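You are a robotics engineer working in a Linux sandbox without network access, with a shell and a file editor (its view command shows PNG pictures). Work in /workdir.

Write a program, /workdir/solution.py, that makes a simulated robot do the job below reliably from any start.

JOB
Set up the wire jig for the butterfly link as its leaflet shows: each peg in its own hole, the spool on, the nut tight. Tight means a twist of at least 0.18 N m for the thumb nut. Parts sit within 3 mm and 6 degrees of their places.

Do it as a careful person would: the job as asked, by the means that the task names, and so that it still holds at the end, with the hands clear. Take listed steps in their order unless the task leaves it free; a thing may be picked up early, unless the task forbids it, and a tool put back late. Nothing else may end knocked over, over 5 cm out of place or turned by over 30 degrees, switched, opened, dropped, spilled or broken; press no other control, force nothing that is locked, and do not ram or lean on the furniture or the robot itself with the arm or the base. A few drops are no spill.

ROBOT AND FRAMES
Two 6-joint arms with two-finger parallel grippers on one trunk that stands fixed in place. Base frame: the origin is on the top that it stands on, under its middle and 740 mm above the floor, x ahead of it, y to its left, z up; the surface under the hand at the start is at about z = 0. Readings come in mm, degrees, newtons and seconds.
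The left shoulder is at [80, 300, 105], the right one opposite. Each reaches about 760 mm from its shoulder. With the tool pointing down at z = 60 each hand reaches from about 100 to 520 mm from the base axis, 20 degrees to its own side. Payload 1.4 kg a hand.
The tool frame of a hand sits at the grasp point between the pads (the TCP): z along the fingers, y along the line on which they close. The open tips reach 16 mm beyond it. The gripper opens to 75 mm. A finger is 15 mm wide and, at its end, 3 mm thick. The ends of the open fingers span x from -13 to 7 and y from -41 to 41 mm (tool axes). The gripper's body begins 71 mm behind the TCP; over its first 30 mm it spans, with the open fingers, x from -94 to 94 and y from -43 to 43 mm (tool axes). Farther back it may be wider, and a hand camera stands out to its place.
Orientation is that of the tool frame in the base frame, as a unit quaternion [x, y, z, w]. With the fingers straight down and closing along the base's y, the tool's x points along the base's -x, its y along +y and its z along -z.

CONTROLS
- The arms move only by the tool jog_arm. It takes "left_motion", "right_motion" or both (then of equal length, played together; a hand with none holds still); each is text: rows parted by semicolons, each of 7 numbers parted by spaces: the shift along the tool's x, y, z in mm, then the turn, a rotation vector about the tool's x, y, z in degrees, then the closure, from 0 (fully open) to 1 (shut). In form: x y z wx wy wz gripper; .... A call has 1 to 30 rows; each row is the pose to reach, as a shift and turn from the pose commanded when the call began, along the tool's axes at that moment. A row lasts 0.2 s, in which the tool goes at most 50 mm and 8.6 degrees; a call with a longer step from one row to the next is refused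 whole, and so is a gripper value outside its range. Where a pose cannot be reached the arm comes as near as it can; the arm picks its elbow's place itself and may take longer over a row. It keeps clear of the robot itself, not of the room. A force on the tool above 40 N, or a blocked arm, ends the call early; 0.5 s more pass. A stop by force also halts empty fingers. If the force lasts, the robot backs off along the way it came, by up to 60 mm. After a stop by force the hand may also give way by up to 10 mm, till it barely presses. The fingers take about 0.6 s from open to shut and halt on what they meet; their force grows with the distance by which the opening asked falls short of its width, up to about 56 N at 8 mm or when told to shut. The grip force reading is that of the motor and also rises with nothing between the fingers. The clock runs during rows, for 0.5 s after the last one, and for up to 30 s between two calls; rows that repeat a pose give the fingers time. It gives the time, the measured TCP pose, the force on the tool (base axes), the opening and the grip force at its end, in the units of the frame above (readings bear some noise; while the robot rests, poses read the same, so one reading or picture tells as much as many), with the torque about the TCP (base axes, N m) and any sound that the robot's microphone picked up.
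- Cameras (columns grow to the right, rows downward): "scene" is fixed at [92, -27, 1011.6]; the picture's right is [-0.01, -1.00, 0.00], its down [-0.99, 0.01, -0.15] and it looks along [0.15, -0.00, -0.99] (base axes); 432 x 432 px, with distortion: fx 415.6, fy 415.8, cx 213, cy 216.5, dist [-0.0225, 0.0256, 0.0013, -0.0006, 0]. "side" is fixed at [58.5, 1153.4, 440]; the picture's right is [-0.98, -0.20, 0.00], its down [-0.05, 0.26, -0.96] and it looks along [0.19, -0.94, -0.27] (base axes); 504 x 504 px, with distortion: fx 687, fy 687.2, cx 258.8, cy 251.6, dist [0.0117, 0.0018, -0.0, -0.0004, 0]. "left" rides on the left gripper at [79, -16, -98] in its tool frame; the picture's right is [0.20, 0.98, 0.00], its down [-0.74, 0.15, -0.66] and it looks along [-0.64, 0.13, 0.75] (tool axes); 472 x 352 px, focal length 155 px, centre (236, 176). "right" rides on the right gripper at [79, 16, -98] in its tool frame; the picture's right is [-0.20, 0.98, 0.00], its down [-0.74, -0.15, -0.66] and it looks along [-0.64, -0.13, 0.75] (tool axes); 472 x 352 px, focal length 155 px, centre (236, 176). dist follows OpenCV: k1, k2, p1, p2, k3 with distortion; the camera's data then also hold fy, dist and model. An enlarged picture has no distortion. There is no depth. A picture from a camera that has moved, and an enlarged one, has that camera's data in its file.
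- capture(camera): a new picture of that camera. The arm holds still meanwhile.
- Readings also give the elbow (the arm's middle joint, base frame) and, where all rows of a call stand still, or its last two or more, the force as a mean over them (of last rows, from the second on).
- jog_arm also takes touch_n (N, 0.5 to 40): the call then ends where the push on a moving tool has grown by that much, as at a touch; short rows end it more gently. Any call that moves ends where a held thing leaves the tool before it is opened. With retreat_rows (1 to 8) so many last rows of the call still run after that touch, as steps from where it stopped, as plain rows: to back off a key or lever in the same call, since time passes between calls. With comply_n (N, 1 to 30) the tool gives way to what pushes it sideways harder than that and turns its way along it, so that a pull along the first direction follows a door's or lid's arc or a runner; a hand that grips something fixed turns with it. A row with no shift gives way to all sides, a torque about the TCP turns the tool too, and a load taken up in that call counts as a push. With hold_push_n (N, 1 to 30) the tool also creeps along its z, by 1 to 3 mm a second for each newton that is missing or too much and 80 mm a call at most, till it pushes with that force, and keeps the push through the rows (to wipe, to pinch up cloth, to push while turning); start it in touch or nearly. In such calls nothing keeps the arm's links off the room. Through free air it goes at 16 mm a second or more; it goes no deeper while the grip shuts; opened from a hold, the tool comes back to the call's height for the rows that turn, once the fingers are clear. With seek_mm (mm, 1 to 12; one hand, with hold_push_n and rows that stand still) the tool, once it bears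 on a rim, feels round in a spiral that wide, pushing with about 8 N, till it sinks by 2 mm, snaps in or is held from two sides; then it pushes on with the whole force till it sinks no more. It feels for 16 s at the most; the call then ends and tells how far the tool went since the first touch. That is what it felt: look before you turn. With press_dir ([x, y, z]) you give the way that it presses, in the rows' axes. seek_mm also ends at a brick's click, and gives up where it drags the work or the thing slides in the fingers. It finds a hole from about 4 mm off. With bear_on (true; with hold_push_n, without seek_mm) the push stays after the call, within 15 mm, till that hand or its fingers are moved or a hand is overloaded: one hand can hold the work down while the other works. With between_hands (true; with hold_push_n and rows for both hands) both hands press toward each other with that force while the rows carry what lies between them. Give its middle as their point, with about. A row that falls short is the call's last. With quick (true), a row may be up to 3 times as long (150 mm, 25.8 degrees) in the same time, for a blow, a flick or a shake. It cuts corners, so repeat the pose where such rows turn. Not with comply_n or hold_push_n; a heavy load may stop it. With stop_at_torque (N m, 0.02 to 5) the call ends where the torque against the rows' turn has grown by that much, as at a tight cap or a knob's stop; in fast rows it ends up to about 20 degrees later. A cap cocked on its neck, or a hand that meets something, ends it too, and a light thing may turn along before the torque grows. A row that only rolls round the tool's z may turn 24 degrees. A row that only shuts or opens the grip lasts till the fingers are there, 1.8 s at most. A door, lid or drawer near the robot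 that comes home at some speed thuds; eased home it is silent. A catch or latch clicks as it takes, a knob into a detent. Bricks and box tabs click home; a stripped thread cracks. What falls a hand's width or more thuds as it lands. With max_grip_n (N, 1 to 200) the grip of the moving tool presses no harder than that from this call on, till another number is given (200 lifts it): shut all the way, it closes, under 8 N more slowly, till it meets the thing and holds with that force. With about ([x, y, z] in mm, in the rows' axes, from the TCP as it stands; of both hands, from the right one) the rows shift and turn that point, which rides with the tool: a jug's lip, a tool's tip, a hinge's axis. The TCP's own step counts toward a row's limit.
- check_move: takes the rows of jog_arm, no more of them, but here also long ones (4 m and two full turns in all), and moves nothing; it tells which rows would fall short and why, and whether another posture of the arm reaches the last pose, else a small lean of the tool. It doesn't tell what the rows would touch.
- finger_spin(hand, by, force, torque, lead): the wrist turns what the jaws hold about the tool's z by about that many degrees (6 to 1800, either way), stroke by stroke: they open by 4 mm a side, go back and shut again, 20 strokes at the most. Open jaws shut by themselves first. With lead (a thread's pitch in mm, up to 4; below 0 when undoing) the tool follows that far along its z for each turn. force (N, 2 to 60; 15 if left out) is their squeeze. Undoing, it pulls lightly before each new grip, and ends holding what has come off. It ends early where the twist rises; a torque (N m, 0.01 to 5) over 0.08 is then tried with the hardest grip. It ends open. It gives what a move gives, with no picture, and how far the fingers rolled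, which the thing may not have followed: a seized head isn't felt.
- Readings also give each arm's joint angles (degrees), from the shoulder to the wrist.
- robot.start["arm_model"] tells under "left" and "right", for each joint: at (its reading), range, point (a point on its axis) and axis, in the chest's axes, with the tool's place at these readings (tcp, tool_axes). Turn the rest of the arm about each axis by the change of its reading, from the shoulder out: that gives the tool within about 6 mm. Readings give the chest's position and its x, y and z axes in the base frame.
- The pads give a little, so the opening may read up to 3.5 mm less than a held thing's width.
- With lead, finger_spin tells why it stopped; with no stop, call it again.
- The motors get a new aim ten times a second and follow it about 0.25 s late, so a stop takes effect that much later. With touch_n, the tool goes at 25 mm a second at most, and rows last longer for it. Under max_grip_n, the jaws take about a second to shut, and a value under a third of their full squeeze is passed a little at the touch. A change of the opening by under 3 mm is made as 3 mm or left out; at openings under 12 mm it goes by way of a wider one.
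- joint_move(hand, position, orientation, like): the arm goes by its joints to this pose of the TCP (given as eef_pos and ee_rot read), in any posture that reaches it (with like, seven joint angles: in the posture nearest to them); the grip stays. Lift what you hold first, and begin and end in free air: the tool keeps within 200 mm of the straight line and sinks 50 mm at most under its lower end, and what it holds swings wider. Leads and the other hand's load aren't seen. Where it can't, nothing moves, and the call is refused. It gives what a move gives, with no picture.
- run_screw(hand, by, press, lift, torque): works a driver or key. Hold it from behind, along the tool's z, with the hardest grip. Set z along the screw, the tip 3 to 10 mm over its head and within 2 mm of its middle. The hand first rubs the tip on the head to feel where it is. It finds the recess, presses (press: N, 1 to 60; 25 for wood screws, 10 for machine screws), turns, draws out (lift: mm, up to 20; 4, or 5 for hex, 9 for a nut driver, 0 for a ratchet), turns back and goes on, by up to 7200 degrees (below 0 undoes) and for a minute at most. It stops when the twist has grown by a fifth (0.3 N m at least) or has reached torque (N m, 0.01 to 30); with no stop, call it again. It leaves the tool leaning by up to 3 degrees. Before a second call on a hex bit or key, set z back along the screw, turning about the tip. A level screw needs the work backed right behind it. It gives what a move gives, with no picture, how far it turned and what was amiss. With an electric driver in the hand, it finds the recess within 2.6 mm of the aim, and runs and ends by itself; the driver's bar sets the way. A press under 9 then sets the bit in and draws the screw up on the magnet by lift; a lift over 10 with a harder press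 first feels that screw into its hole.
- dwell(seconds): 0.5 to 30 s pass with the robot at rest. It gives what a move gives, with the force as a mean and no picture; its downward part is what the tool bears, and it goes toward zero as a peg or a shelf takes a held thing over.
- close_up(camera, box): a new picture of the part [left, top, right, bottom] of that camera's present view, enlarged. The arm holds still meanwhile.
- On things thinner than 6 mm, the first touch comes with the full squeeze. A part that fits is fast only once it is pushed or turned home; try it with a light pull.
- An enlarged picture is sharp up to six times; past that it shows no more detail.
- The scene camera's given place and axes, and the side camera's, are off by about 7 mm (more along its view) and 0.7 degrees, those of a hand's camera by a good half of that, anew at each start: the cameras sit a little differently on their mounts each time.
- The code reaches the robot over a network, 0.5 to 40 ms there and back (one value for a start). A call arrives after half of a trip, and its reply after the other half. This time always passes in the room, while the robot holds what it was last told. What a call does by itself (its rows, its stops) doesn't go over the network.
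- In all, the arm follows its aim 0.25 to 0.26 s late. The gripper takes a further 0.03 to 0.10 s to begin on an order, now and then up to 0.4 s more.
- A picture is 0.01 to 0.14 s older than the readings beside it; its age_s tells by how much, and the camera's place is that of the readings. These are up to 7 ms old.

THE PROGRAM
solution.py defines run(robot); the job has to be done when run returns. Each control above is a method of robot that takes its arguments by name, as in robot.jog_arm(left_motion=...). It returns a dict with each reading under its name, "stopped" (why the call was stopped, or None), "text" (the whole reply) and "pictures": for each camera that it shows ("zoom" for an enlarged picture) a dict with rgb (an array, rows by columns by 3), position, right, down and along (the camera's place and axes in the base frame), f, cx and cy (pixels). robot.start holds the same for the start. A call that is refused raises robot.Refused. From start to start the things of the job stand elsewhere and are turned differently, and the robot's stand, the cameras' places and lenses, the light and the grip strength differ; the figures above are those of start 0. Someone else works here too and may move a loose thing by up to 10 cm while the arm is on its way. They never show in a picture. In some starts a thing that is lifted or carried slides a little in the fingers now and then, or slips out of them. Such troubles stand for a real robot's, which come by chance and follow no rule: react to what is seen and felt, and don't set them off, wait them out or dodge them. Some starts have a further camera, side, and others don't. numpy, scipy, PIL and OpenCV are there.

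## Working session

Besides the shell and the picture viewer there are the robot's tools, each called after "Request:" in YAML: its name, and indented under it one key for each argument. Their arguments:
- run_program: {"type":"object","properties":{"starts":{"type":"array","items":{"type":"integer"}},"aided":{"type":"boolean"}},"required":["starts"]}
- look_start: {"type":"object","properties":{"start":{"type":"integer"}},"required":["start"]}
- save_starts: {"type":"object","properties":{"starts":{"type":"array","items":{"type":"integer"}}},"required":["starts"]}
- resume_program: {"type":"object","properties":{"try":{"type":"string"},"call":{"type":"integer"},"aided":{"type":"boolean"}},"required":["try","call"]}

Start 0 reads:
time: 0.0
left_eef_pos: [399.8, 296.1, 129.9]
left_ee_rot: [-0.004, 1.0, -0.004, 0.004]
left_ft_force: [-0.4, 0.3, -0.4]
left_moment: [0.0, 0.02, -0.02]
left_opening: 75.0
left_gripper_force: 0.1
left_joint angles: [0.3, 24.9, 0.0, 73.0, 81.6, 89.5, 0.8]
left_elbow: [191.0, 299.0, 344.9]
right_eef_pos: [399.4, -297.1, 130.6]
right_ee_rot: [0.004, 1.0, 0.003, 0.003]
right_ft_force: [-0.9, 0.4, 0.2]
right_moment: [-0.01, 0.0, 0.0]
right_opening: 75.0
right_gripper_force: 0.0
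right_joint angles: [0.2, 24.8, 0.0, 72.9, 81.9, 89.6, 0.7]
right_elbow: [190.9, -300.1, 345.0]
chest position: [0.1, 0.2, 105.0]
chest axes: [[1.0, 0.0, 0.0], [0.0, 1.0, 0.0], [0.0, 0.0, 1.0]]
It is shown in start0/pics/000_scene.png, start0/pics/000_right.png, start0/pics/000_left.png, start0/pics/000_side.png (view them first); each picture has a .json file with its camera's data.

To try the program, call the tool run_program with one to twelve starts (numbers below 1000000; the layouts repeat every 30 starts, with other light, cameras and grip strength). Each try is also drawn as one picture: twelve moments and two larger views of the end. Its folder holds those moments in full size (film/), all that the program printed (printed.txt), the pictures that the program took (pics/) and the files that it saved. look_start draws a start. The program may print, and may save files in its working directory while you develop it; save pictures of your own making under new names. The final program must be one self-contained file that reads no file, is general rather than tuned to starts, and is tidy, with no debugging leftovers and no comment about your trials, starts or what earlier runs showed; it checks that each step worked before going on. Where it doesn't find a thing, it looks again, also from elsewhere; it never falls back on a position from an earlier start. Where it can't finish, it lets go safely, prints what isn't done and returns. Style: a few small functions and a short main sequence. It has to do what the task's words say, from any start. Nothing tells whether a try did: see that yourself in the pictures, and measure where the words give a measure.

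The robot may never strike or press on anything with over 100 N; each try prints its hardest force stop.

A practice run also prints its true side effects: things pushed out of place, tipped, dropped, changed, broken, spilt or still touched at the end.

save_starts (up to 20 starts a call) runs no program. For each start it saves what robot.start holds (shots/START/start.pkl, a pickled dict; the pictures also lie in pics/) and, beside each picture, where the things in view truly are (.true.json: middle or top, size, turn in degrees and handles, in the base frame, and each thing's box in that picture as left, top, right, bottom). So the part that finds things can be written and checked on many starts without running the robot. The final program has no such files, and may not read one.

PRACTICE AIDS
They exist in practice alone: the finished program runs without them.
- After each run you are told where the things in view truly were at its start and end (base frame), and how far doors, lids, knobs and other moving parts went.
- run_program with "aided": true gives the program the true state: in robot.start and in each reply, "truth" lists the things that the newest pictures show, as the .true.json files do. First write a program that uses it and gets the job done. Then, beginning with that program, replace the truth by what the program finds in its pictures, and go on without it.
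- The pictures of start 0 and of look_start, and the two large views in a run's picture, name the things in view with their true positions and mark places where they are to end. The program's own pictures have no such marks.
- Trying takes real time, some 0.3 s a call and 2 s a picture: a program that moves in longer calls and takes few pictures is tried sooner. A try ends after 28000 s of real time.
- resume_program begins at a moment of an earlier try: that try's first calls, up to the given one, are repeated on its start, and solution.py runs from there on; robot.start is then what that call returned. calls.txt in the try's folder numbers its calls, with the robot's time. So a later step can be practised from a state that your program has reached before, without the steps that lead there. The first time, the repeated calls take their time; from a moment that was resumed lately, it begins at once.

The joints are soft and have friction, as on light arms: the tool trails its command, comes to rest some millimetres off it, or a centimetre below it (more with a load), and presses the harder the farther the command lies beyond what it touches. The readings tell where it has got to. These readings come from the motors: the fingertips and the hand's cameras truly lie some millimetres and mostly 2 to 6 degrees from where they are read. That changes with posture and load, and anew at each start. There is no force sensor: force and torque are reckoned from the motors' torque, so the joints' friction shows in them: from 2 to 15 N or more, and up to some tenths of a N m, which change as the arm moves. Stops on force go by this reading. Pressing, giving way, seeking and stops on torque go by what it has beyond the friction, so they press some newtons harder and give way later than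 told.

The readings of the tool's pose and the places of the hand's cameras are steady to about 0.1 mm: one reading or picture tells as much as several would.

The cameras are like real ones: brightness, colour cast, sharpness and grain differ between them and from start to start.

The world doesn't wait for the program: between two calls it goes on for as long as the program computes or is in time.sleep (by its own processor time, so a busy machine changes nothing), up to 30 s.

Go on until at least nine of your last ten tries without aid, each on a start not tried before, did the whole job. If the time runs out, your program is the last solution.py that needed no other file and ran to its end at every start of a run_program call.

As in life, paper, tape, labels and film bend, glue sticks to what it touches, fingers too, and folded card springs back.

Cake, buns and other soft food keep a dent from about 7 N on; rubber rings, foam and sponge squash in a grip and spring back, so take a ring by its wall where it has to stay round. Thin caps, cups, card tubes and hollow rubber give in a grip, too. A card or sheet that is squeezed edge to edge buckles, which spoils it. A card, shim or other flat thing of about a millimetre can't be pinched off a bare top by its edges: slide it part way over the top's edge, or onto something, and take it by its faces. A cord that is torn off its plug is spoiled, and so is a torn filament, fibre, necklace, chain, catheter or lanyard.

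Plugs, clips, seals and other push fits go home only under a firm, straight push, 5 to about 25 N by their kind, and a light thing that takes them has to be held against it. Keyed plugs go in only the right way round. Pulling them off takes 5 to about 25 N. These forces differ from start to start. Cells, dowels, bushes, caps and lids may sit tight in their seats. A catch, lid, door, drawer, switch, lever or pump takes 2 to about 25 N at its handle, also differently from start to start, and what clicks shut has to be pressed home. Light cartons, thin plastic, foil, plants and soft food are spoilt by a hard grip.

```bash
cd /workdir && ls -laR . | head -60 && cat start0/pics/*.json | head -200; nproc; python3 -V
```

```text
.:
total 16
drwxr-xr-x  4 agent agent 4096 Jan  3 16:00 .
drwxr-xr-x 22 root  root  4096 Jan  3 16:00 ..
drwxr-xr-x  2 agent agent 4096 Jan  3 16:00 pics
drwxr-xr-x  3 agent agent 4096 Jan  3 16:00 start0

./pics:
total 8
drwxr-xr-x 2 agent agent 4096 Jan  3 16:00 .
drwxr-xr-x 4 agent agent 4096 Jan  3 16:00 ..

./start0:
total 12
drwxr-xr-x 3 agent agent 4096 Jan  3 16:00 .
drwxr-xr-x 4 agent agent 4096 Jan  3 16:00 ..
drwxr-xr-x 2 agent agent 4096 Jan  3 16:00 pics

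./start0/pics:
total 1144
drwxr-xr-x 2 agent agent   4096 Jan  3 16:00 .
drwxr-xr-x 3 agent agent   4096 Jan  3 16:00 ..
-rw-r--r-- 1 agent agent    196 Jan  1  1970 000_left.json
-rw-r--r-- 1 agent agent 199062 Jan  1  1970 000_left.png
-rw-r--r-- 1 agent agent    196 Jan  1  1970 000_right.json
-rw-r--r-- 1 agent agent 238723 Jan  1  1970 000_right.png
-rw-r--r-- 1 agent agent    274 Jan  1  1970 000_scene.json
-rw-r--r-- 1 agent agent 282998 Jan  1  1970 000_scene.png
-rw-r--r-- 1 agent agent    271 Jan  1  1970 000_side.json
-rw-r--r-- 1 agent agent 414683 Jan  1  1970 000_side.png
{"position": [320.8, 280.4, 227.2], "right": [-0.2118, 0.9773, -0.0097], "down": [0.7321, 0.1652, 0.6608], "along": [0.6474, 0.1329, -0.7504], "f": 154.6, "cx": 236.0, "cy": 176.0, "age_s": 0.019}{"position": [320.2, -280.9, 228.5], "right": [0.211, 0.9774, 0.0093], "down": [0.7331, -0.1645, 0.6599], "along": [0.6466, -0.1324, -0.7513], "f": 154.6, "cx": 236.0, "cy": 176.0, "age_s": 0.046}{"position": [92.0, -27.0, 1011.6], "right": [-0.011, -0.9999, 0.0], "down": [-0.9883, 0.0109, -0.1519], "along": [0.1519, -0.0017, -0.9884], "f": 415.6, "cx": 213.0, "cy": 216.5, "fy": 415.8, "dist": [-0.0225, 0.0256, 0.0013, -0.0006, 0], "model": "radial", "age_s": 0.069}{"position": [58.5, 1153.4, 440.0], "right": [-0.9802, -0.1978, 0.0], "down": [-0.0531, 0.263, -0.9633], "along": [0.1905, -0.9443, -0.2683], "f": 687.0, "cx": 258.8, "cy": 251.6, "fy": 687.2, "dist": [0.0117, 0.0018, -0.0, -0.0004, 0], "model": "radial", "age_s": 0.054}2
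Python 3.13.15
```

View /workdir/start0/pics/000_scene.png

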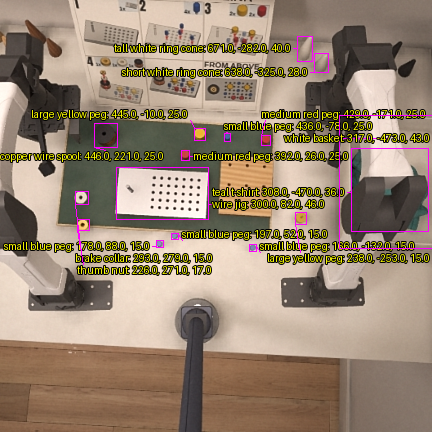

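View /workdir/start0/pics/000_right.png

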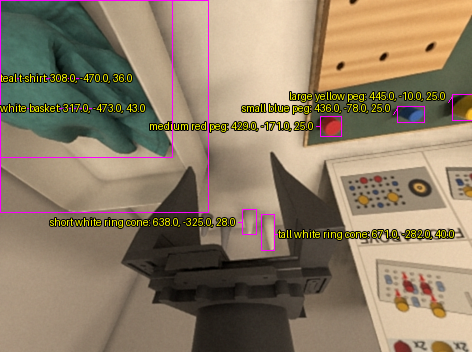

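View /workdir/start0/pics/000_left.png

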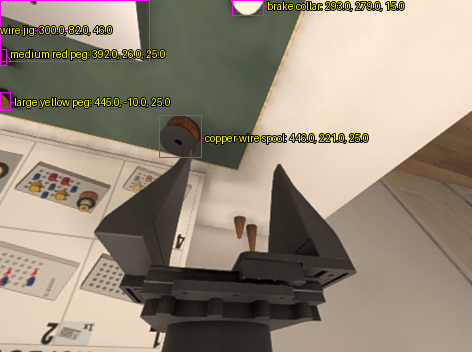

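View /workdir/start0/pics/000_side.png

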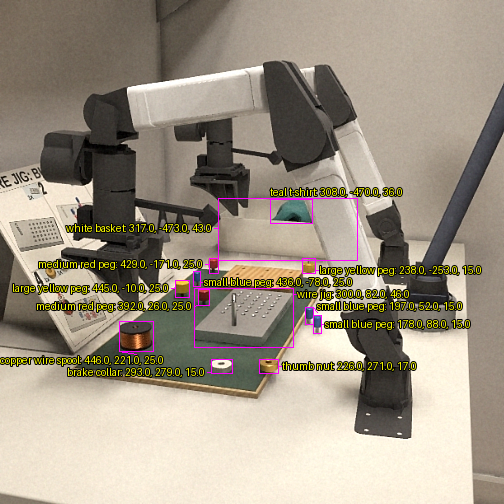

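Request:
save_starts:
  starts: [0,1,2,3,4,5,6,7,8,9,10,11,12,13,14,15,16,17,18,19]

```text
shots/0: start.pkl, pics/000_scene.true.json, pics/000_right.true.json, pics/000_left.true.json, pics/000_side.true.json
shots/1: start.pkl, pics/000_scene.true.json, pics/000_right.true.json, pics/000_left.true.json, pics/000_side.true.json
shots/2: start.pkl, pics/000_scene.true.json, pics/000_right.true.json, pics/000_left.true.json, pics/000_side.true.json
shots/3: start.pkl, pics/000_scene.true.json, pics/000_right.true.json, pics/000_left.true.json, pics/000_side.true.json
shots/4: start.pkl, pics/000_scene.true.json, pics/000_right.true.json, pics/000_left.true.json, pics/000_side.true.json
shots/5: start.pkl, pics/000_scene.true.json, pics/000_right.true.json, pics/000_left.true.json, pics/000_side.true.json
shots/6: start.pkl, pics/000_scene.true.json, pics/000_right.true.json, pics/000_left.true.json, pics/000_side.true.json
shots/7: start.pkl, pics/000_scene.true.json, pics/000_right.true.json, pics/000_left.true.json, pics/000_side.true.json
shots/8: start.pkl, pics/000_scene.true.json, pics/000_right.true.json, pics/000_left.true.json, pics/000_side.true.json
shots/9: start.pkl, pics/000_scene.true.json, pics/000_right.true.json, pics/000_left.true.json, pics/000_side.true.json
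shots/10: start.pkl, pics/000_scene.true.json, pics/000_right.true.json, pics/000_left.true.json, pics/000_side.true.json
shots/11: start.pkl, pics/000_scene.true.json, pics/000_right.true.json, pics/000_left.true.json, pics/000_side.true.json
shots/12: start.pkl, pics/000_scene.true.json, pics/000_right.true.json, pics/000_left.true.json, pics/000_side.true.json
shots/13: start.pkl, pics/000_scene.true.json, pics/000_right.true.json, pics/000_left.true.json, pics/000_side.true.json
shots/14: start.pkl, pics/000_scene.true.json, pics/000_right.true.json, pics/000_left.true.json, pics/000_side.true.json
shots/15: start.pkl, pics/000_scene.true.json, pics/000_right.true.json, pics/000_left.true.json, pics/000_side.true.json
shots/16: start.pkl, pics/000_scene.true.json, pics/000_right.true.json, pics/000_left.true.json, pics/000_side.true.json
shots/17: start.pkl, pics/000_scene.true.json, pics/000_right.true.json, pics/000_left.true.json, pics/000_side.true.json
shots/18: start.pkl, pics/000_scene.true.json, pics/000_right.true.json, pics/000_left.true.json, pics/000_side.true.json
shots/19: start.pkl, pics/000_scene.true.json, pics/000_right.true.json, pics/000_left.true.json, pics/000_side.true.json
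```

Request:
look_start:
  start: 1

```text
time: 0.0
left_eef_pos: [399.8, 296.4, 124.4]
left_ee_rot: [-0.004, 1.0, -0.005, 0.004]
left_ft_force: [0.2, -0.2, -0.2]
left_moment: [0.01, 0.04, 0.0]
left_opening: 75.0
left_gripper_force: 0.0
left_joint angles: [0.2, 24.7, 0.0, 74.5, 80.3, 89.4, 0.7]
left_elbow: [189.9, 299.0, 345.0]
right_eef_pos: [399.4, -296.6, 130.6]
right_ee_rot: [0.004, 1.0, 0.005, 0.003]
right_ft_force: [-0.9, 0.8, -0.3]
right_moment: [0.0, -0.03, 0.04]
right_opening: 75.0
right_gripper_force: 0.2
right_joint angles: [0.2, 24.9, 0.0, 72.8, 82.0, 89.4, 0.7]
right_elbow: [191.0, -298.9, 345.1]
chest position: [0.0, -0.1, 105.0]
chest axes: [[1.0, 0.0, 0.0], [0.0, 1.0, 0.0], [0.0, 0.0, 1.0]]
pictures: runs/002_start1/pics/000_scene.png, runs/002_start1/pics/000_right.png, runs/002_start1/pics/000_left.png, runs/002_start1/pics/000_side.png
```

```bash
cd /workdir && ls shots/0 shots/0/pics && cat shots/0/pics/000_scene.true.json | python3 -m json.tool --compact | head -c 6000; echo; python3 -c "
import pickle
d=pickle.load(open('shots/0/start.pkl','rb'))
for k,v in d.items():
    if k=='pictures':
        for c,p in v.items(): print(c,{a:(b.shape if a=='rgb' else b) for a,b in p.items()})
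    else: print(k,repr(v))
"; pip list 2>/dev/null
```

```text
shots/0:
pics
start.pkl

shots/0/pics:
000_left.json
000_left.png
000_left.true.json
000_right.json
000_right.png
000_right.true.json
000_scene.json
000_scene.png
000_scene.true.json
000_side.json
000_side.png
000_side.true.json
{"time_s":0.0,"things":[{"name":"small blue peg","centre":[166.0,-132.0,15.0],"size":[14.0,14.0,29.0],"yaw":-131.0,"tilt":0,"foot_top_z":[0.0,29.0],"box":[249,244,256,251]},{"name":"small blue peg","centre":[197.0,52.0,15.0],"size":[14.0,14.0,29.0],"yaw":40.0,"tilt":0,"foot_top_z":[0.0,29.0],"box":[171,233,178,239]},{"name":"small blue peg","centre":[436.0,-78.0,25.0],"size":[14.0,14.0,29.0],"yaw":-22.0,"tilt":0,"foot_top_z":[10.0,39.0],"box":[224,133,230,141]},{"name":"small blue peg","centre":[178.0,88.0,15.0],"size":[14.0,14.0,29.0],"yaw":149.0,"tilt":0,"foot_top_z":[0.0,29.0],"box":[156,240,163,247]},{"name":"medium red peg","centre":[392.0,26.0,25.0],"size":[20.0,20.0,29.0],"yaw":8.0,"tilt":0,"foot_top_z":[10.0,39.0],"box":[181,150,189,160]},{"name":"medium red peg","centre":[429.0,-171.0,25.0],"size":[20.0,20.0,29.0],"yaw":71.0,"tilt":0,"foot_top_z":[10.0,39.0],"box":[261,135,270,145]},{"name":"large yellow peg","centre":[238.0,-253.0,15.0],"size":[26.0,26.0,29.0],"yaw":32.0,"tilt":180,"foot_top_z":[0.0,29.0],"box":[295,212,306,224]},{"name":"large yellow peg","centre":[445.0,-10.0,25.0],"size":[26.0,26.0,29.0],"yaw":154.0,"tilt":0,"foot_top_z":[10.0,39.0],"box":[194,128,205,140]},{"name":"copper wire spool","centre":[446.0,221.0,25.0],"size":[50.0,50.0,30.0],"yaw":96.0,"tilt":0,"foot_top_z":[10.0,40.0],"box":[94,123,117,147]},{"name":"brake collar","centre":[293.0,279.0,15.0],"size":[30.0,29.0,9.0],"yaw":-116.0,"tilt":0,"foot_top_z":[10.0,19.0],"box":[75,191,88,204]},{"name":"thumb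 nut","centre":[226.0,271.0,17.0],"size":[26.0,26.0,14.0],"yaw":-6.0,"tilt":0,"foot_top_z":[10.0,24.0],"box":[77,219,89,230]},{"name":"teal t-shirt","centre":[308.0,-470.0,36.0],"corners":[[204.0,-534.0,8.0],[251.0,-567.0,8.0],[429.0,-431.0,12.0],[359.0,-374.0,6.0]],"top_z":115.0,"own_corners":[[307.0,-549.0,5.0],[304.0,-476.0,5.0],[410.0,-427.0,5.0],[228.0,-519.0,5.0]],"lies_open":0.2,"neck":[337.0,-387.0,9.0],"box":[351,148,428,231]},{"name":"white basket","centre":[317.0,-473.0,43.0],"size":[300.0,240.0,85.0],"yaw":-4.0,"tilt":0,"foot_top_z":[0.0,85.0],"box":[339,115,435,248]},{"name":"wire jig","centre":[300.0,82.0,46.0],"size":[215.0,112.0,72.0],"yaw":-94.0,"tilt":0,"foot_top_z":[10.0,82.0],"box":[116,167,208,219]},{"name":"short white ring cone","centre":[638.0,-325.0,28.0],"size":[34.0,34.0,55.0],"yaw":-94.0,"tilt":0,"foot_top_z":[0.0,55.0],"box":[314,53,328,72]},{"name":"tall white ring cone","centre":[671.0,-282.0,40.0],"size":[34.0,34.0,80.0],"yaw":-94.0,"tilt":0,"foot_top_z":[0.0,80.0],"box":[297,36,312,61]}]}

stopped None
text 'time: 0.0\nleft_eef_pos: [399.8, 296.1, 129.9]\nleft_ee_rot: [-0.004, 1.0, -0.004, 0.004]\nleft_ft_force: [-0.4, 0.3, -0.4]\nleft_moment: [0.0, 0.02, -0.02]\nleft_opening: 75.0\nleft_gripper_force: 0.1\nleft_joint angles: [0.3, 24.9, 0.0, 73.0, 81.6, 89.5, 0.8]\nleft_elbow: [191.0, 299.0, 344.9]\nright_eef_pos: [399.4, -297.1, 130.6]\nright_ee_rot: [0.004, 1.0, 0.003, 0.003]\nright_ft_force: [-0.9, 0.4, 0.2]\nright_moment: [-0.01, 0.0, 0.0]\nright_opening: 75.0\nright_gripper_force: 0.0\nright_joint angles: [0.2, 24.8, 0.0, 72.9, 81.9, 89.6, 0.7]\nright_elbow: [190.9, -300.1, 345.0]\nchest position: [0.1, 0.2, 105.0]\nchest axes: [[1.0, 0.0, 0.0], [0.0, 1.0, 0.0], [0.0, 0.0, 1.0]]'
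time 0.0
left_eef_pos [399.8, 296.1, 129.9]
left_ee_rot [-0.004, 1.0, -0.004, 0.004]
left_ft_force [-0.4, 0.3, -0.4]
left_moment [0.0, 0.02, -0.02]
left_opening 75.0
left_gripper_force 0.1
left_joint angles [0.3, 24.9, 0.0, 73.0, 81.6, 89.5, 0.8]
left_elbow [191.0, 299.0, 344.9]
right_eef_pos [399.4, -297.1, 130.6]
right_ee_rot [0.004, 1.0, 0.003, 0.003]
right_ft_force [-0.9, 0.4, 0.2]
right_moment [-0.01, 0.0, 0.0]
right_opening 75.0
right_gripper_force 0.0
right_joint angles [0.2, 24.8, 0.0, 72.9, 81.9, 89.6, 0.7]
right_elbow [190.9, -300.1, 345.0]
chest position [0.1, 0.2, 105.0]
chest axes [[1.0, 0.0, 0.0], [0.0, 1.0, 0.0], [0.0, 0.0, 1.0]]
scene {'position': array([  92. ,  -27. , 1011.6]), 'right': array([-0.011 , -0.9999,  0.    ]), 'down': array([-0.9883,  0.0109, -0.1519]), 'along': array([ 0.1519, -0.0017, -0.9884]), 'f': 415.6, 'cx': 213.0, 'cy': 216.5, 'fy': 415.8, 'dist': array([-0.0225,  0.0256,  0.0013, -0.0006,  0.    ]), 'model': 'radial', 'age_s': 0.069, 'rgb': (432, 432, 3)}
right {'position': array([ 320.2, -280.9,  228.5]), 'right': array([0.211 , 0.9774, 0.0093]), 'down': array([ 0.7331, -0.1645,  0.6599]), 'along': array([ 0.6466, -0.1324, -0.7513]), 'f': 154.6, 'cx': 236.0, 'cy': 176.0, 'age_s': 0.046, 'rgb': (352, 472, 3)}
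left {'position': array([320.8, 280.4, 227.2]), 'right': array([-0.2118,  0.9773, -0.0097]), 'down': array([0.7321, 0.1652, 0.6608]), 'along': array([ 0.6474,  0.1329, -0.7504]), 'f': 154.6, 'cx': 236.0, 'cy': 176.0, 'age_s': 0.019, 'rgb': (352, 472, 3)}
side {'position': array([  58.5, 1153.4,  440. ]), 'right': array([-0.9802, -0.1978,  0.    ]), 'down': array([-0.0531,  0.263 , -0.9633]), 'along': array([ 0.1905, -0.9443, -0.2683]), 'f': 687.0, 'cx': 258.8, 'cy': 251.6, 'fy': 687.2, 'dist': array([ 0.0117,  0.0018, -0.    , -0.0004,  0.    ]), 'model': 'radial', 'age_s': 0.054, 'rgb': (504, 504, 3)}
arm_model {'left': {'at': [0.3, 24.85, 0.0, 73.05, 81.62, 89.49, 0.83], 'range': [[-148.0, 173.0], [-88.0, 118.0], [0.0, 0.0], [2.0, 175.0], [-88.0, 88.0], [2.0, 178.0], [-118.0, 118.0]], 'point': [[60.0, 300.0, -40.9], [80.0, 299.9, 0.0], [80.0, 299.9, 0.0], [191.0, 299.3, 239.6], [441.9, 298.0, 265.3], [482.0, 297.8, 191.7], [442.8, 297.7, 156.0]], 'axis': [[0.0, 0.0, -1.0], [0.0053, 1.0, 0.0], [0.0, 0.0, 0.0], [0.0053, 1.0, 0.0], [0.0053, 1.0, 0.0], [1.0, -0.0053, 0.0084], [-0.0084, 0.0089, 0.9999]], 'slides': [False, False, False, False, False, False, False], 'tcp': [399.9, 296.1, 24.7], 'tool_axes': [[-0.9999, -0.0092, -0.0083], [-0.0091, 0.9999, -0.009], [0.0084, -0.0089, -0.9999]]}, 'right': {'at': [0.2, 24.83, 0.0, 72.87, 81.87, 89.56, 0.68], 'range': [[-148.0, 173.0], [-88.0, 118.0], [0.0, 0.0], [2.0, 175.0], [-88.0, 88.0], [2.0, 178.0], [-118.0, 118.0]], 'point': [[60.0, -300.0, -40.9], [80.0, -299.9, 0.0], [80.0, -299.9, 0.0], [190.9, -299.5, 239.6], [441.7, -298.6, 266.2], [481.8, -298.5, 192.5], [442.5, -298.4, 156.9]], 'axis': [[0.0, 0.0, 1.0], [-0.0035, 1.0, 0.0], [0.0, 0.0, 0.0], [-0.0035, 1.0, 0.0], [-0.0035, 1.0, 0.0], [-1.0, -0.0035, -0.0074], [0.0074, 0.0076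, -0.9999]], 'slides': [False, False, False, False, False, False, False], 'tcp': [399.5, -297.0, 25.6], 'tool_axes': [[-0.9999, 0.0083, -0.0073], [0.0083, 0.9999, 0.0077], [0.0074, 0.0076, -0.9999]]}}
```

View /workdir/runs/002_start1/pics/000_scene.png

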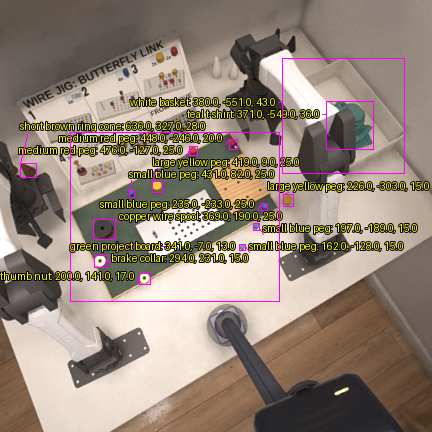

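```bash
cd /workdir && mkdir -p my && cat > my/mont.py <<'E'
import pickle,numpy as np,cv2,sys
ims=[]
for s in range(20):
    d=pickle.load(open(f'shots/{s}/start.pkl','rb'))
    p=d['pictures']['scene']
    print(s,list(d['pictures']),p['rgb'].shape,p['position'],p['right'],p['along'],p['f'], d['left_eef_pos'], d['chest position'])
    im=cv2.resize(p['rgb'],(480,480))
    cv2.putText(im,str(s),(5,25),0,1,(255,0,0),2)
    ims.append(im)
for k in range(2):
    sub=ims[k*12:k*12+12]
    while len(sub)%4: sub.append(ims[0]*0)
    m=np.vstack([np.hstack(sub[i:i+4]) for i in range(0,len(sub),4)])
    cv2.imwrite(f'my/mont{k}.png',m[...,::-1])
E
python3 my/mont.py
cat > solution.py <<'E'
import numpy as np
def run(robot):
    p=robot.start['pictures']['scene']
    r=robot.close_up(camera='scene',box=[60,0,290,125]); print(r['text']); print({k:(v.shape if k=='rgb' else v) for k,v in r['pictures']['zoom'].items()})
    r=robot.close_up(camera='scene',box=[180,40,280,120]); print({k:(v.shape if k=='rgb' else v) for k,v in r['pictures']['zoom'].items()})
    r=robot.close_up(camera='scene',box=[50,110,290,260])
    r=robot.close_up(camera='scene',box=[110,150,220,230])
    r=robot.close_up(camera='right',box=[320,140,472,352]); print({k:(v.shape if k=='rgb' else v) for k,v in r['pictures']['zoom'].items()})
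    r=robot.close_up(camera='left',box=[0,130,220,352])
    r=robot.close_up(camera='side',box=[110,250,330,400])
    r=robot.close_up(camera='side',box=[0,150,180,360])
    r=robot.capture(camera='left');print(r['text'])
E
```

```text
0 ['scene', 'right', 'left', 'side'] (432, 432, 3) [  92.   -27.  1011.6] [-0.011  -0.9999  0.    ] [ 0.1519 -0.0017 -0.9884] 415.6 [399.8, 296.1, 129.9] [0.1, 0.2, 105.0]
1 ['scene', 'right', 'left', 'side'] (432, 432, 3) [  4.1  37.3 994.4] [-0.4409 -0.8976  0.    ] [ 0.2691 -0.1322 -0.954 ] 370.2 [399.8, 296.4, 124.4] [0.0, -0.1, 105.0]
2 ['scene', 'right', 'left', 'side'] (432, 432, 3) [ 21.7 174.1 989.3] [-0.7233 -0.6905  0.    ] [ 0.2539 -0.266  -0.9299] 398.9 [400.0, 296.3, 115.8] [0.0, -0.0, 104.9]
3 ['scene', 'right', 'left', 'side'] (432, 432, 3) [  24.3   89.2 1010.2] [-0.6592 -0.752   0.    ] [ 0.2406 -0.2109 -0.9474] 364.8 [399.6, 296.1, 130.3] [0.0, 0.1, 105.1]
4 ['scene', 'right', 'left', 'side'] (432, 432, 3) [  55.   -78.6 1009.2] [-0.1995 -0.9799  0.    ] [ 0.2122 -0.0432 -0.9763] 360.8 [309.2, 296.0, 181.0] [0.0, 0.2, 105.1]
5 ['scene', 'right', 'left', 'side'] (432, 432, 3) [  45.5  113.  1471.1] [-0.8592 -0.5117  0.    ] [ 0.106  -0.178  -0.9783] 567.1 [239.4, 461.4, 129.2] [-0.1, 0.0, 105.1]
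6 ['scene', 'right', 'left', 'side'] (432, 432, 3) [ 57.6  53.8 981.8] [-0.4563 -0.8898  0.    ] [ 0.221  -0.1133 -0.9687] 392.1 [399.2, 296.5, 129.5] [0.1, -0.2, 105.1]
7 ['scene', 'right', 'left', 'side'] (432, 432, 3) [ 33.9  62.9 961.8] [-0.4302 -0.9027  0.    ] [ 0.2864 -0.1365 -0.9484] 393.5 [399.7, 296.6, 121.7] [0.1, 0.1, 104.9]
8 ['scene', 'right', 'left', 'side'] (432, 432, 3) [  3.6  66.7 970.8] [-0.4203 -0.9074  0.    ] [ 0.3215 -0.1489 -0.9351] 386.4 [399.5, 296.3, 133.8] [0.2, 0.0, 105.0]
9 ['scene', 'right', 'left', 'side'] (432, 432, 3) [  78.9 -236.5  972. ] [ 0.9234 -0.3839  0.    ] [ 0.1468  0.3531 -0.924 ] 455.5 [399.3, 296.1, 117.3] [-0.1, -0.1, 105.2]
10 ['scene', 'right', 'left', 'side'] (432, 432, 3) [ 294.4  -13.3 1039.3] [-0.8606  0.5092  0.    ] [-0.0818 -0.1383 -0.987 ] 391.5 [397.5, 296.1, 131.9] [0.1, -0.0, 105.1]
11 ['scene', 'right', 'left', 'side'] (432, 432, 3) [ -70.5 -110.3  960.3] [ 0.3156 -0.9489  0.    ] [ 0.278   0.0925 -0.9561] 404.0 [399.3, 296.1, 121.8] [0.1, 0.0, 104.9]
12 ['scene', 'right', 'left', 'side'] (432, 432, 3) [  63.2   63.8 1000.2] [-0.5765 -0.8171  0.    ] [ 0.1809 -0.1276 -0.9752] 370.9 [399.5, 296.4, 117.0] [0.0, 0.0, 105.0]
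13 ['scene', 'right', 'left', 'side'] (432, 432, 3) [  52.  -125.1  974.6] [ 0.4458 -0.8951  0.    ] [ 0.2275  0.1133 -0.9672] 416.6 [399.4, 296.4, 127.5] [0.1, 0.0, 104.9]
14 ['scene', 'right', 'left', 'side'] (432, 432, 3) [  41.1 -110.1  984.7] [ 0.421  -0.9071  0.    ] [ 0.2351  0.1091 -0.9658] 392.2 [399.1, 296.4, 130.1] [0.2, -0.0, 105.0]
15 ['scene', 'right', 'left', 'side'] (432, 432, 3) [   9.  -137.7  975.7] [ 0.4461 -0.895   0.    ] [ 0.3239  0.1614 -0.9322] 381.9 [399.2, 296.3, 131.8] [-0.2, -0.1, 105.1]
16 ['scene', 'right', 'left', 'side'] (432, 432, 3) [ 70.1  53.3 997.3] [-0.6305 -0.7761  0.    ] [ 0.1854 -0.1506 -0.971 ] 373.4 [399.5, 296.1, 110.7] [0.0, -0.0, 104.9]
17 ['scene', 'right', 'left', 'side'] (432, 432, 3) [ 3.000e-01 -1.016e+02  9.977e+02] [ 0.1934 -0.9811  0.    ] [ 0.2473  0.0487 -0.9677] 498.8 [399.8, 296.4, 116.0] [0.1, -0.0, 105.0]
18 ['scene', 'right', 'left', 'side'] (432, 432, 3) [-53.6 108.8 974. ] [-0.5743 -0.8187  0.    ] [ 0.2941 -0.2063 -0.9333] 366.8 [399.5, 296.2, 130.7] [0.1, -0.1, 104.8]
19 ['scene', 'right', 'left', 'side'] (432, 432, 3) [  27.5   81.  1002.2] [-0.4036 -0.9149  0.    ] [ 0.24   -0.1059 -0.965 ] 433.3 [399.7, 296.3, 130.2] [-0.1, -0.0, 105.0]
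```

Request:
run_program:
  starts: [0]

```text
start 0: the program ran to its end; ended at 0 s after 9 calls; force stops 0; side effects: none; picture: runs/003_start0/film.png
truly, at the start (base frame, mm): small blue peg middle [166.0, -132.0, 15.0], turned -131.0 degrees; small blue peg middle [197.0, 52.0, 15.0], turned 40.0 degrees; small blue peg middle [436.0, -78.0, 25.0], turned -22.0 degrees; small blue peg middle [178.0, 88.0, 15.0], turned 149.0 degrees; medium red peg middle [392.0, 26.0, 25.0], turned 8.0 degrees; medium red peg middle [429.0, -171.0, 25.0], turned 71.0 degrees; large yellow peg middle [238.0, -253.0, 15.0], turned 32.0 degrees; large yellow peg middle [445.0, -10.0, 25.0], turned 154.0 degrees; copper wire spool middle [446.0, 221.0, 25.0], turned 96.0 degrees; brake collar middle [293.0, 279.0, 15.0], turned -116.0 degrees; thumb nut middle [226.0, 271.0, 17.0], turned -6.0 degrees; teal t-shirt middle [308.0, -470.0, 36.0], its own corners (two of the hem, then the upper outer ends) [[307.0, -549.0, 5.0], [304.0, -476.0, 5.0], [410.0, -427.0, 5.0], [228.0, -519.0, 5.0]], the middle of its top edge [337.0, -387.0, 9.0], 20% lying open; white basket middle [317.0, -473.0, 43.0], turned -4.0 degrees; wire jig middle [300.0, 82.0, 46.0], turned -94.0 degrees; short white ring cone middle [638.0, -325.0, 28.0], turned -94.0 degrees; tall white ring cone middle [671.0, -282.0, 40.0], turned -94.0 degrees
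truly, at the end (base frame, mm): small blue peg middle [166.0, -132.0, 15.0], turned -131.0 degrees; small blue peg middle [197.0, 52.0, 15.0], turned 40.0 degrees; small blue peg middle [436.0, -78.0, 25.0], turned -22.0 degrees; small blue peg middle [178.0, 88.0, 15.0], turned 149.0 degrees; medium red peg middle [392.0, 26.0, 25.0], turned 8.0 degrees; medium red peg middle [429.0, -171.0, 25.0], turned 71.0 degrees; large yellow peg middle [238.0, -253.0, 15.0], turned 32.0 degrees; large yellow peg middle [445.0, -10.0, 25.0], turned 154.0 degrees; copper wire spool middle [446.0, 221.0, 25.0], turned 96.0 degrees; brake collar middle [293.0, 279.0, 15.0], turned -116.0 degrees; thumb nut middle [226.0, 271.0, 17.0], turned -6.0 degrees; teal t-shirt middle [308.0, -470.0, 36.0], its own corners (two of the hem, then the upper outer ends) [[307.0, -549.0, 5.0], [304.0, -476.0, 5.0], [410.0, -427.0, 5.0], [228.0, -519.0, 5.0]], the middle of its top edge [337.0, -387.0, 9.0], 20% lying open; white basket middle [317.0, -473.0, 43.0], turned -4.0 degrees; wire jig middle [300.0, 82.0, 46.0], turned -94.0 degrees; short white ring cone middle [638.0, -325.0, 28.0], turned -94.0 degrees; tall white ring cone middle [671.0, -282.0, 40.0], turned -94.0 degrees
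1.87 times; it has an f, cx and cy of its own
{'position': array([  92. ,  -27. , 1011.6]), 'right': array([-0.011 , -0.9999,  0.    ]), 'down': array([-0.9883,  0.0109, -0.1519]), 'along': array([ 0.1519, -0.0017, -0.9884]), 'f': 776.2, 'cx': 287.1, 'cy': 416.2, 'age_s': 0.099, 'rgb': (432, 432, 3)}
{'position': array([  92. ,  -27. , 1011.6]), 'right': array([-0.011 , -0.9999,  0.    ]), 'down': array([-0.9883,  0.0109, -0.1519]), 'along': array([ 0.1519, -0.0017, -0.9884]), 'f': 1787.4, 'cx': 142.3, 'cy': 805.2, 'age_s': 0.063, 'rgb': (432, 432, 3)}
{'position': array([ 320.2, -280.9,  228.5]), 'right': array([0.211 , 0.9774, 0.0096]), 'down': array([ 0.7329, -0.1646,  0.6601]), 'along': array([ 0.6468, -0.1322, -0.7511]), 'f': 256.6, 'cx': 80.2, 'cy': 59.8, 'age_s': 0.02, 'rgb': (352, 472, 3)}
taken
```

```bash
cd /workdir && ls -R runs/003_start0; cat runs/003_start0/calls.txt; cd runs/003_start0/pics; python3 -c "
import cv2,glob,numpy as np
fs=sorted(glob.glob('*zoom.png')); print(fs)
ims=[cv2.resize(cv2.imread(f),None,fx=1.5,fy=1.5,interpolation=cv2.INTER_CUBIC) for f in fs]
H=max(i.shape[0] for i in ims);W=max(i.shape[1] for i in ims)
ims=[cv2.copyMakeBorder(i,0,H-i.shape[0],0,W-i.shape[1],0) for i in ims]
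cv2.imwrite('/workdir/my/a.png',np.vstack([np.hstack(ims[:2]),np.hstack(ims[2:4])]))
cv2.imwrite('/workdir/my/b.png',np.vstack([np.hstack(ims[4:6]),np.hstack(ims[6:8])]))
"
```

```text
runs/003_start0:
calls.txt
film
film.png
pics
printed.txt
solution.py

runs/003_start0/film:
00_0s.png
01_0s.png
02_0s.png
03_0s.png
04_0s.png
05_0s.png
06_0s.png
07_0s.png
08_0s.png
09_0s.png
10_0s.png
11_0s.png

runs/003_start0/pics:
000_left.json
000_left.png
000_right.json
000_right.png
000_scene.json
000_scene.png
000_side.json
000_side.png
001_zoom.json
001_zoom.png
002_zoom.json
002_zoom.png
003_zoom.json
003_zoom.png
004_zoom.json
004_zoom.png
005_zoom.json
005_zoom.png
006_zoom.json
006_zoom.png
007_zoom.json
007_zoom.png
008_zoom.json
008_zoom.png
009_left.json
009_left.png
1 0.0 s close_up
2 0.1 s close_up
3 0.1 s close_up
4 0.1 s close_up
5 0.1 s close_up
6 0.1 s close_up
7 0.2 s close_up
8 0.2 s close_up
9 0.2 s capture
['001_zoom.png', '002_zoom.png', '003_zoom.png', '004_zoom.png', '005_zoom.png', '006_zoom.png', '007_zoom.png', '008_zoom.png']
```

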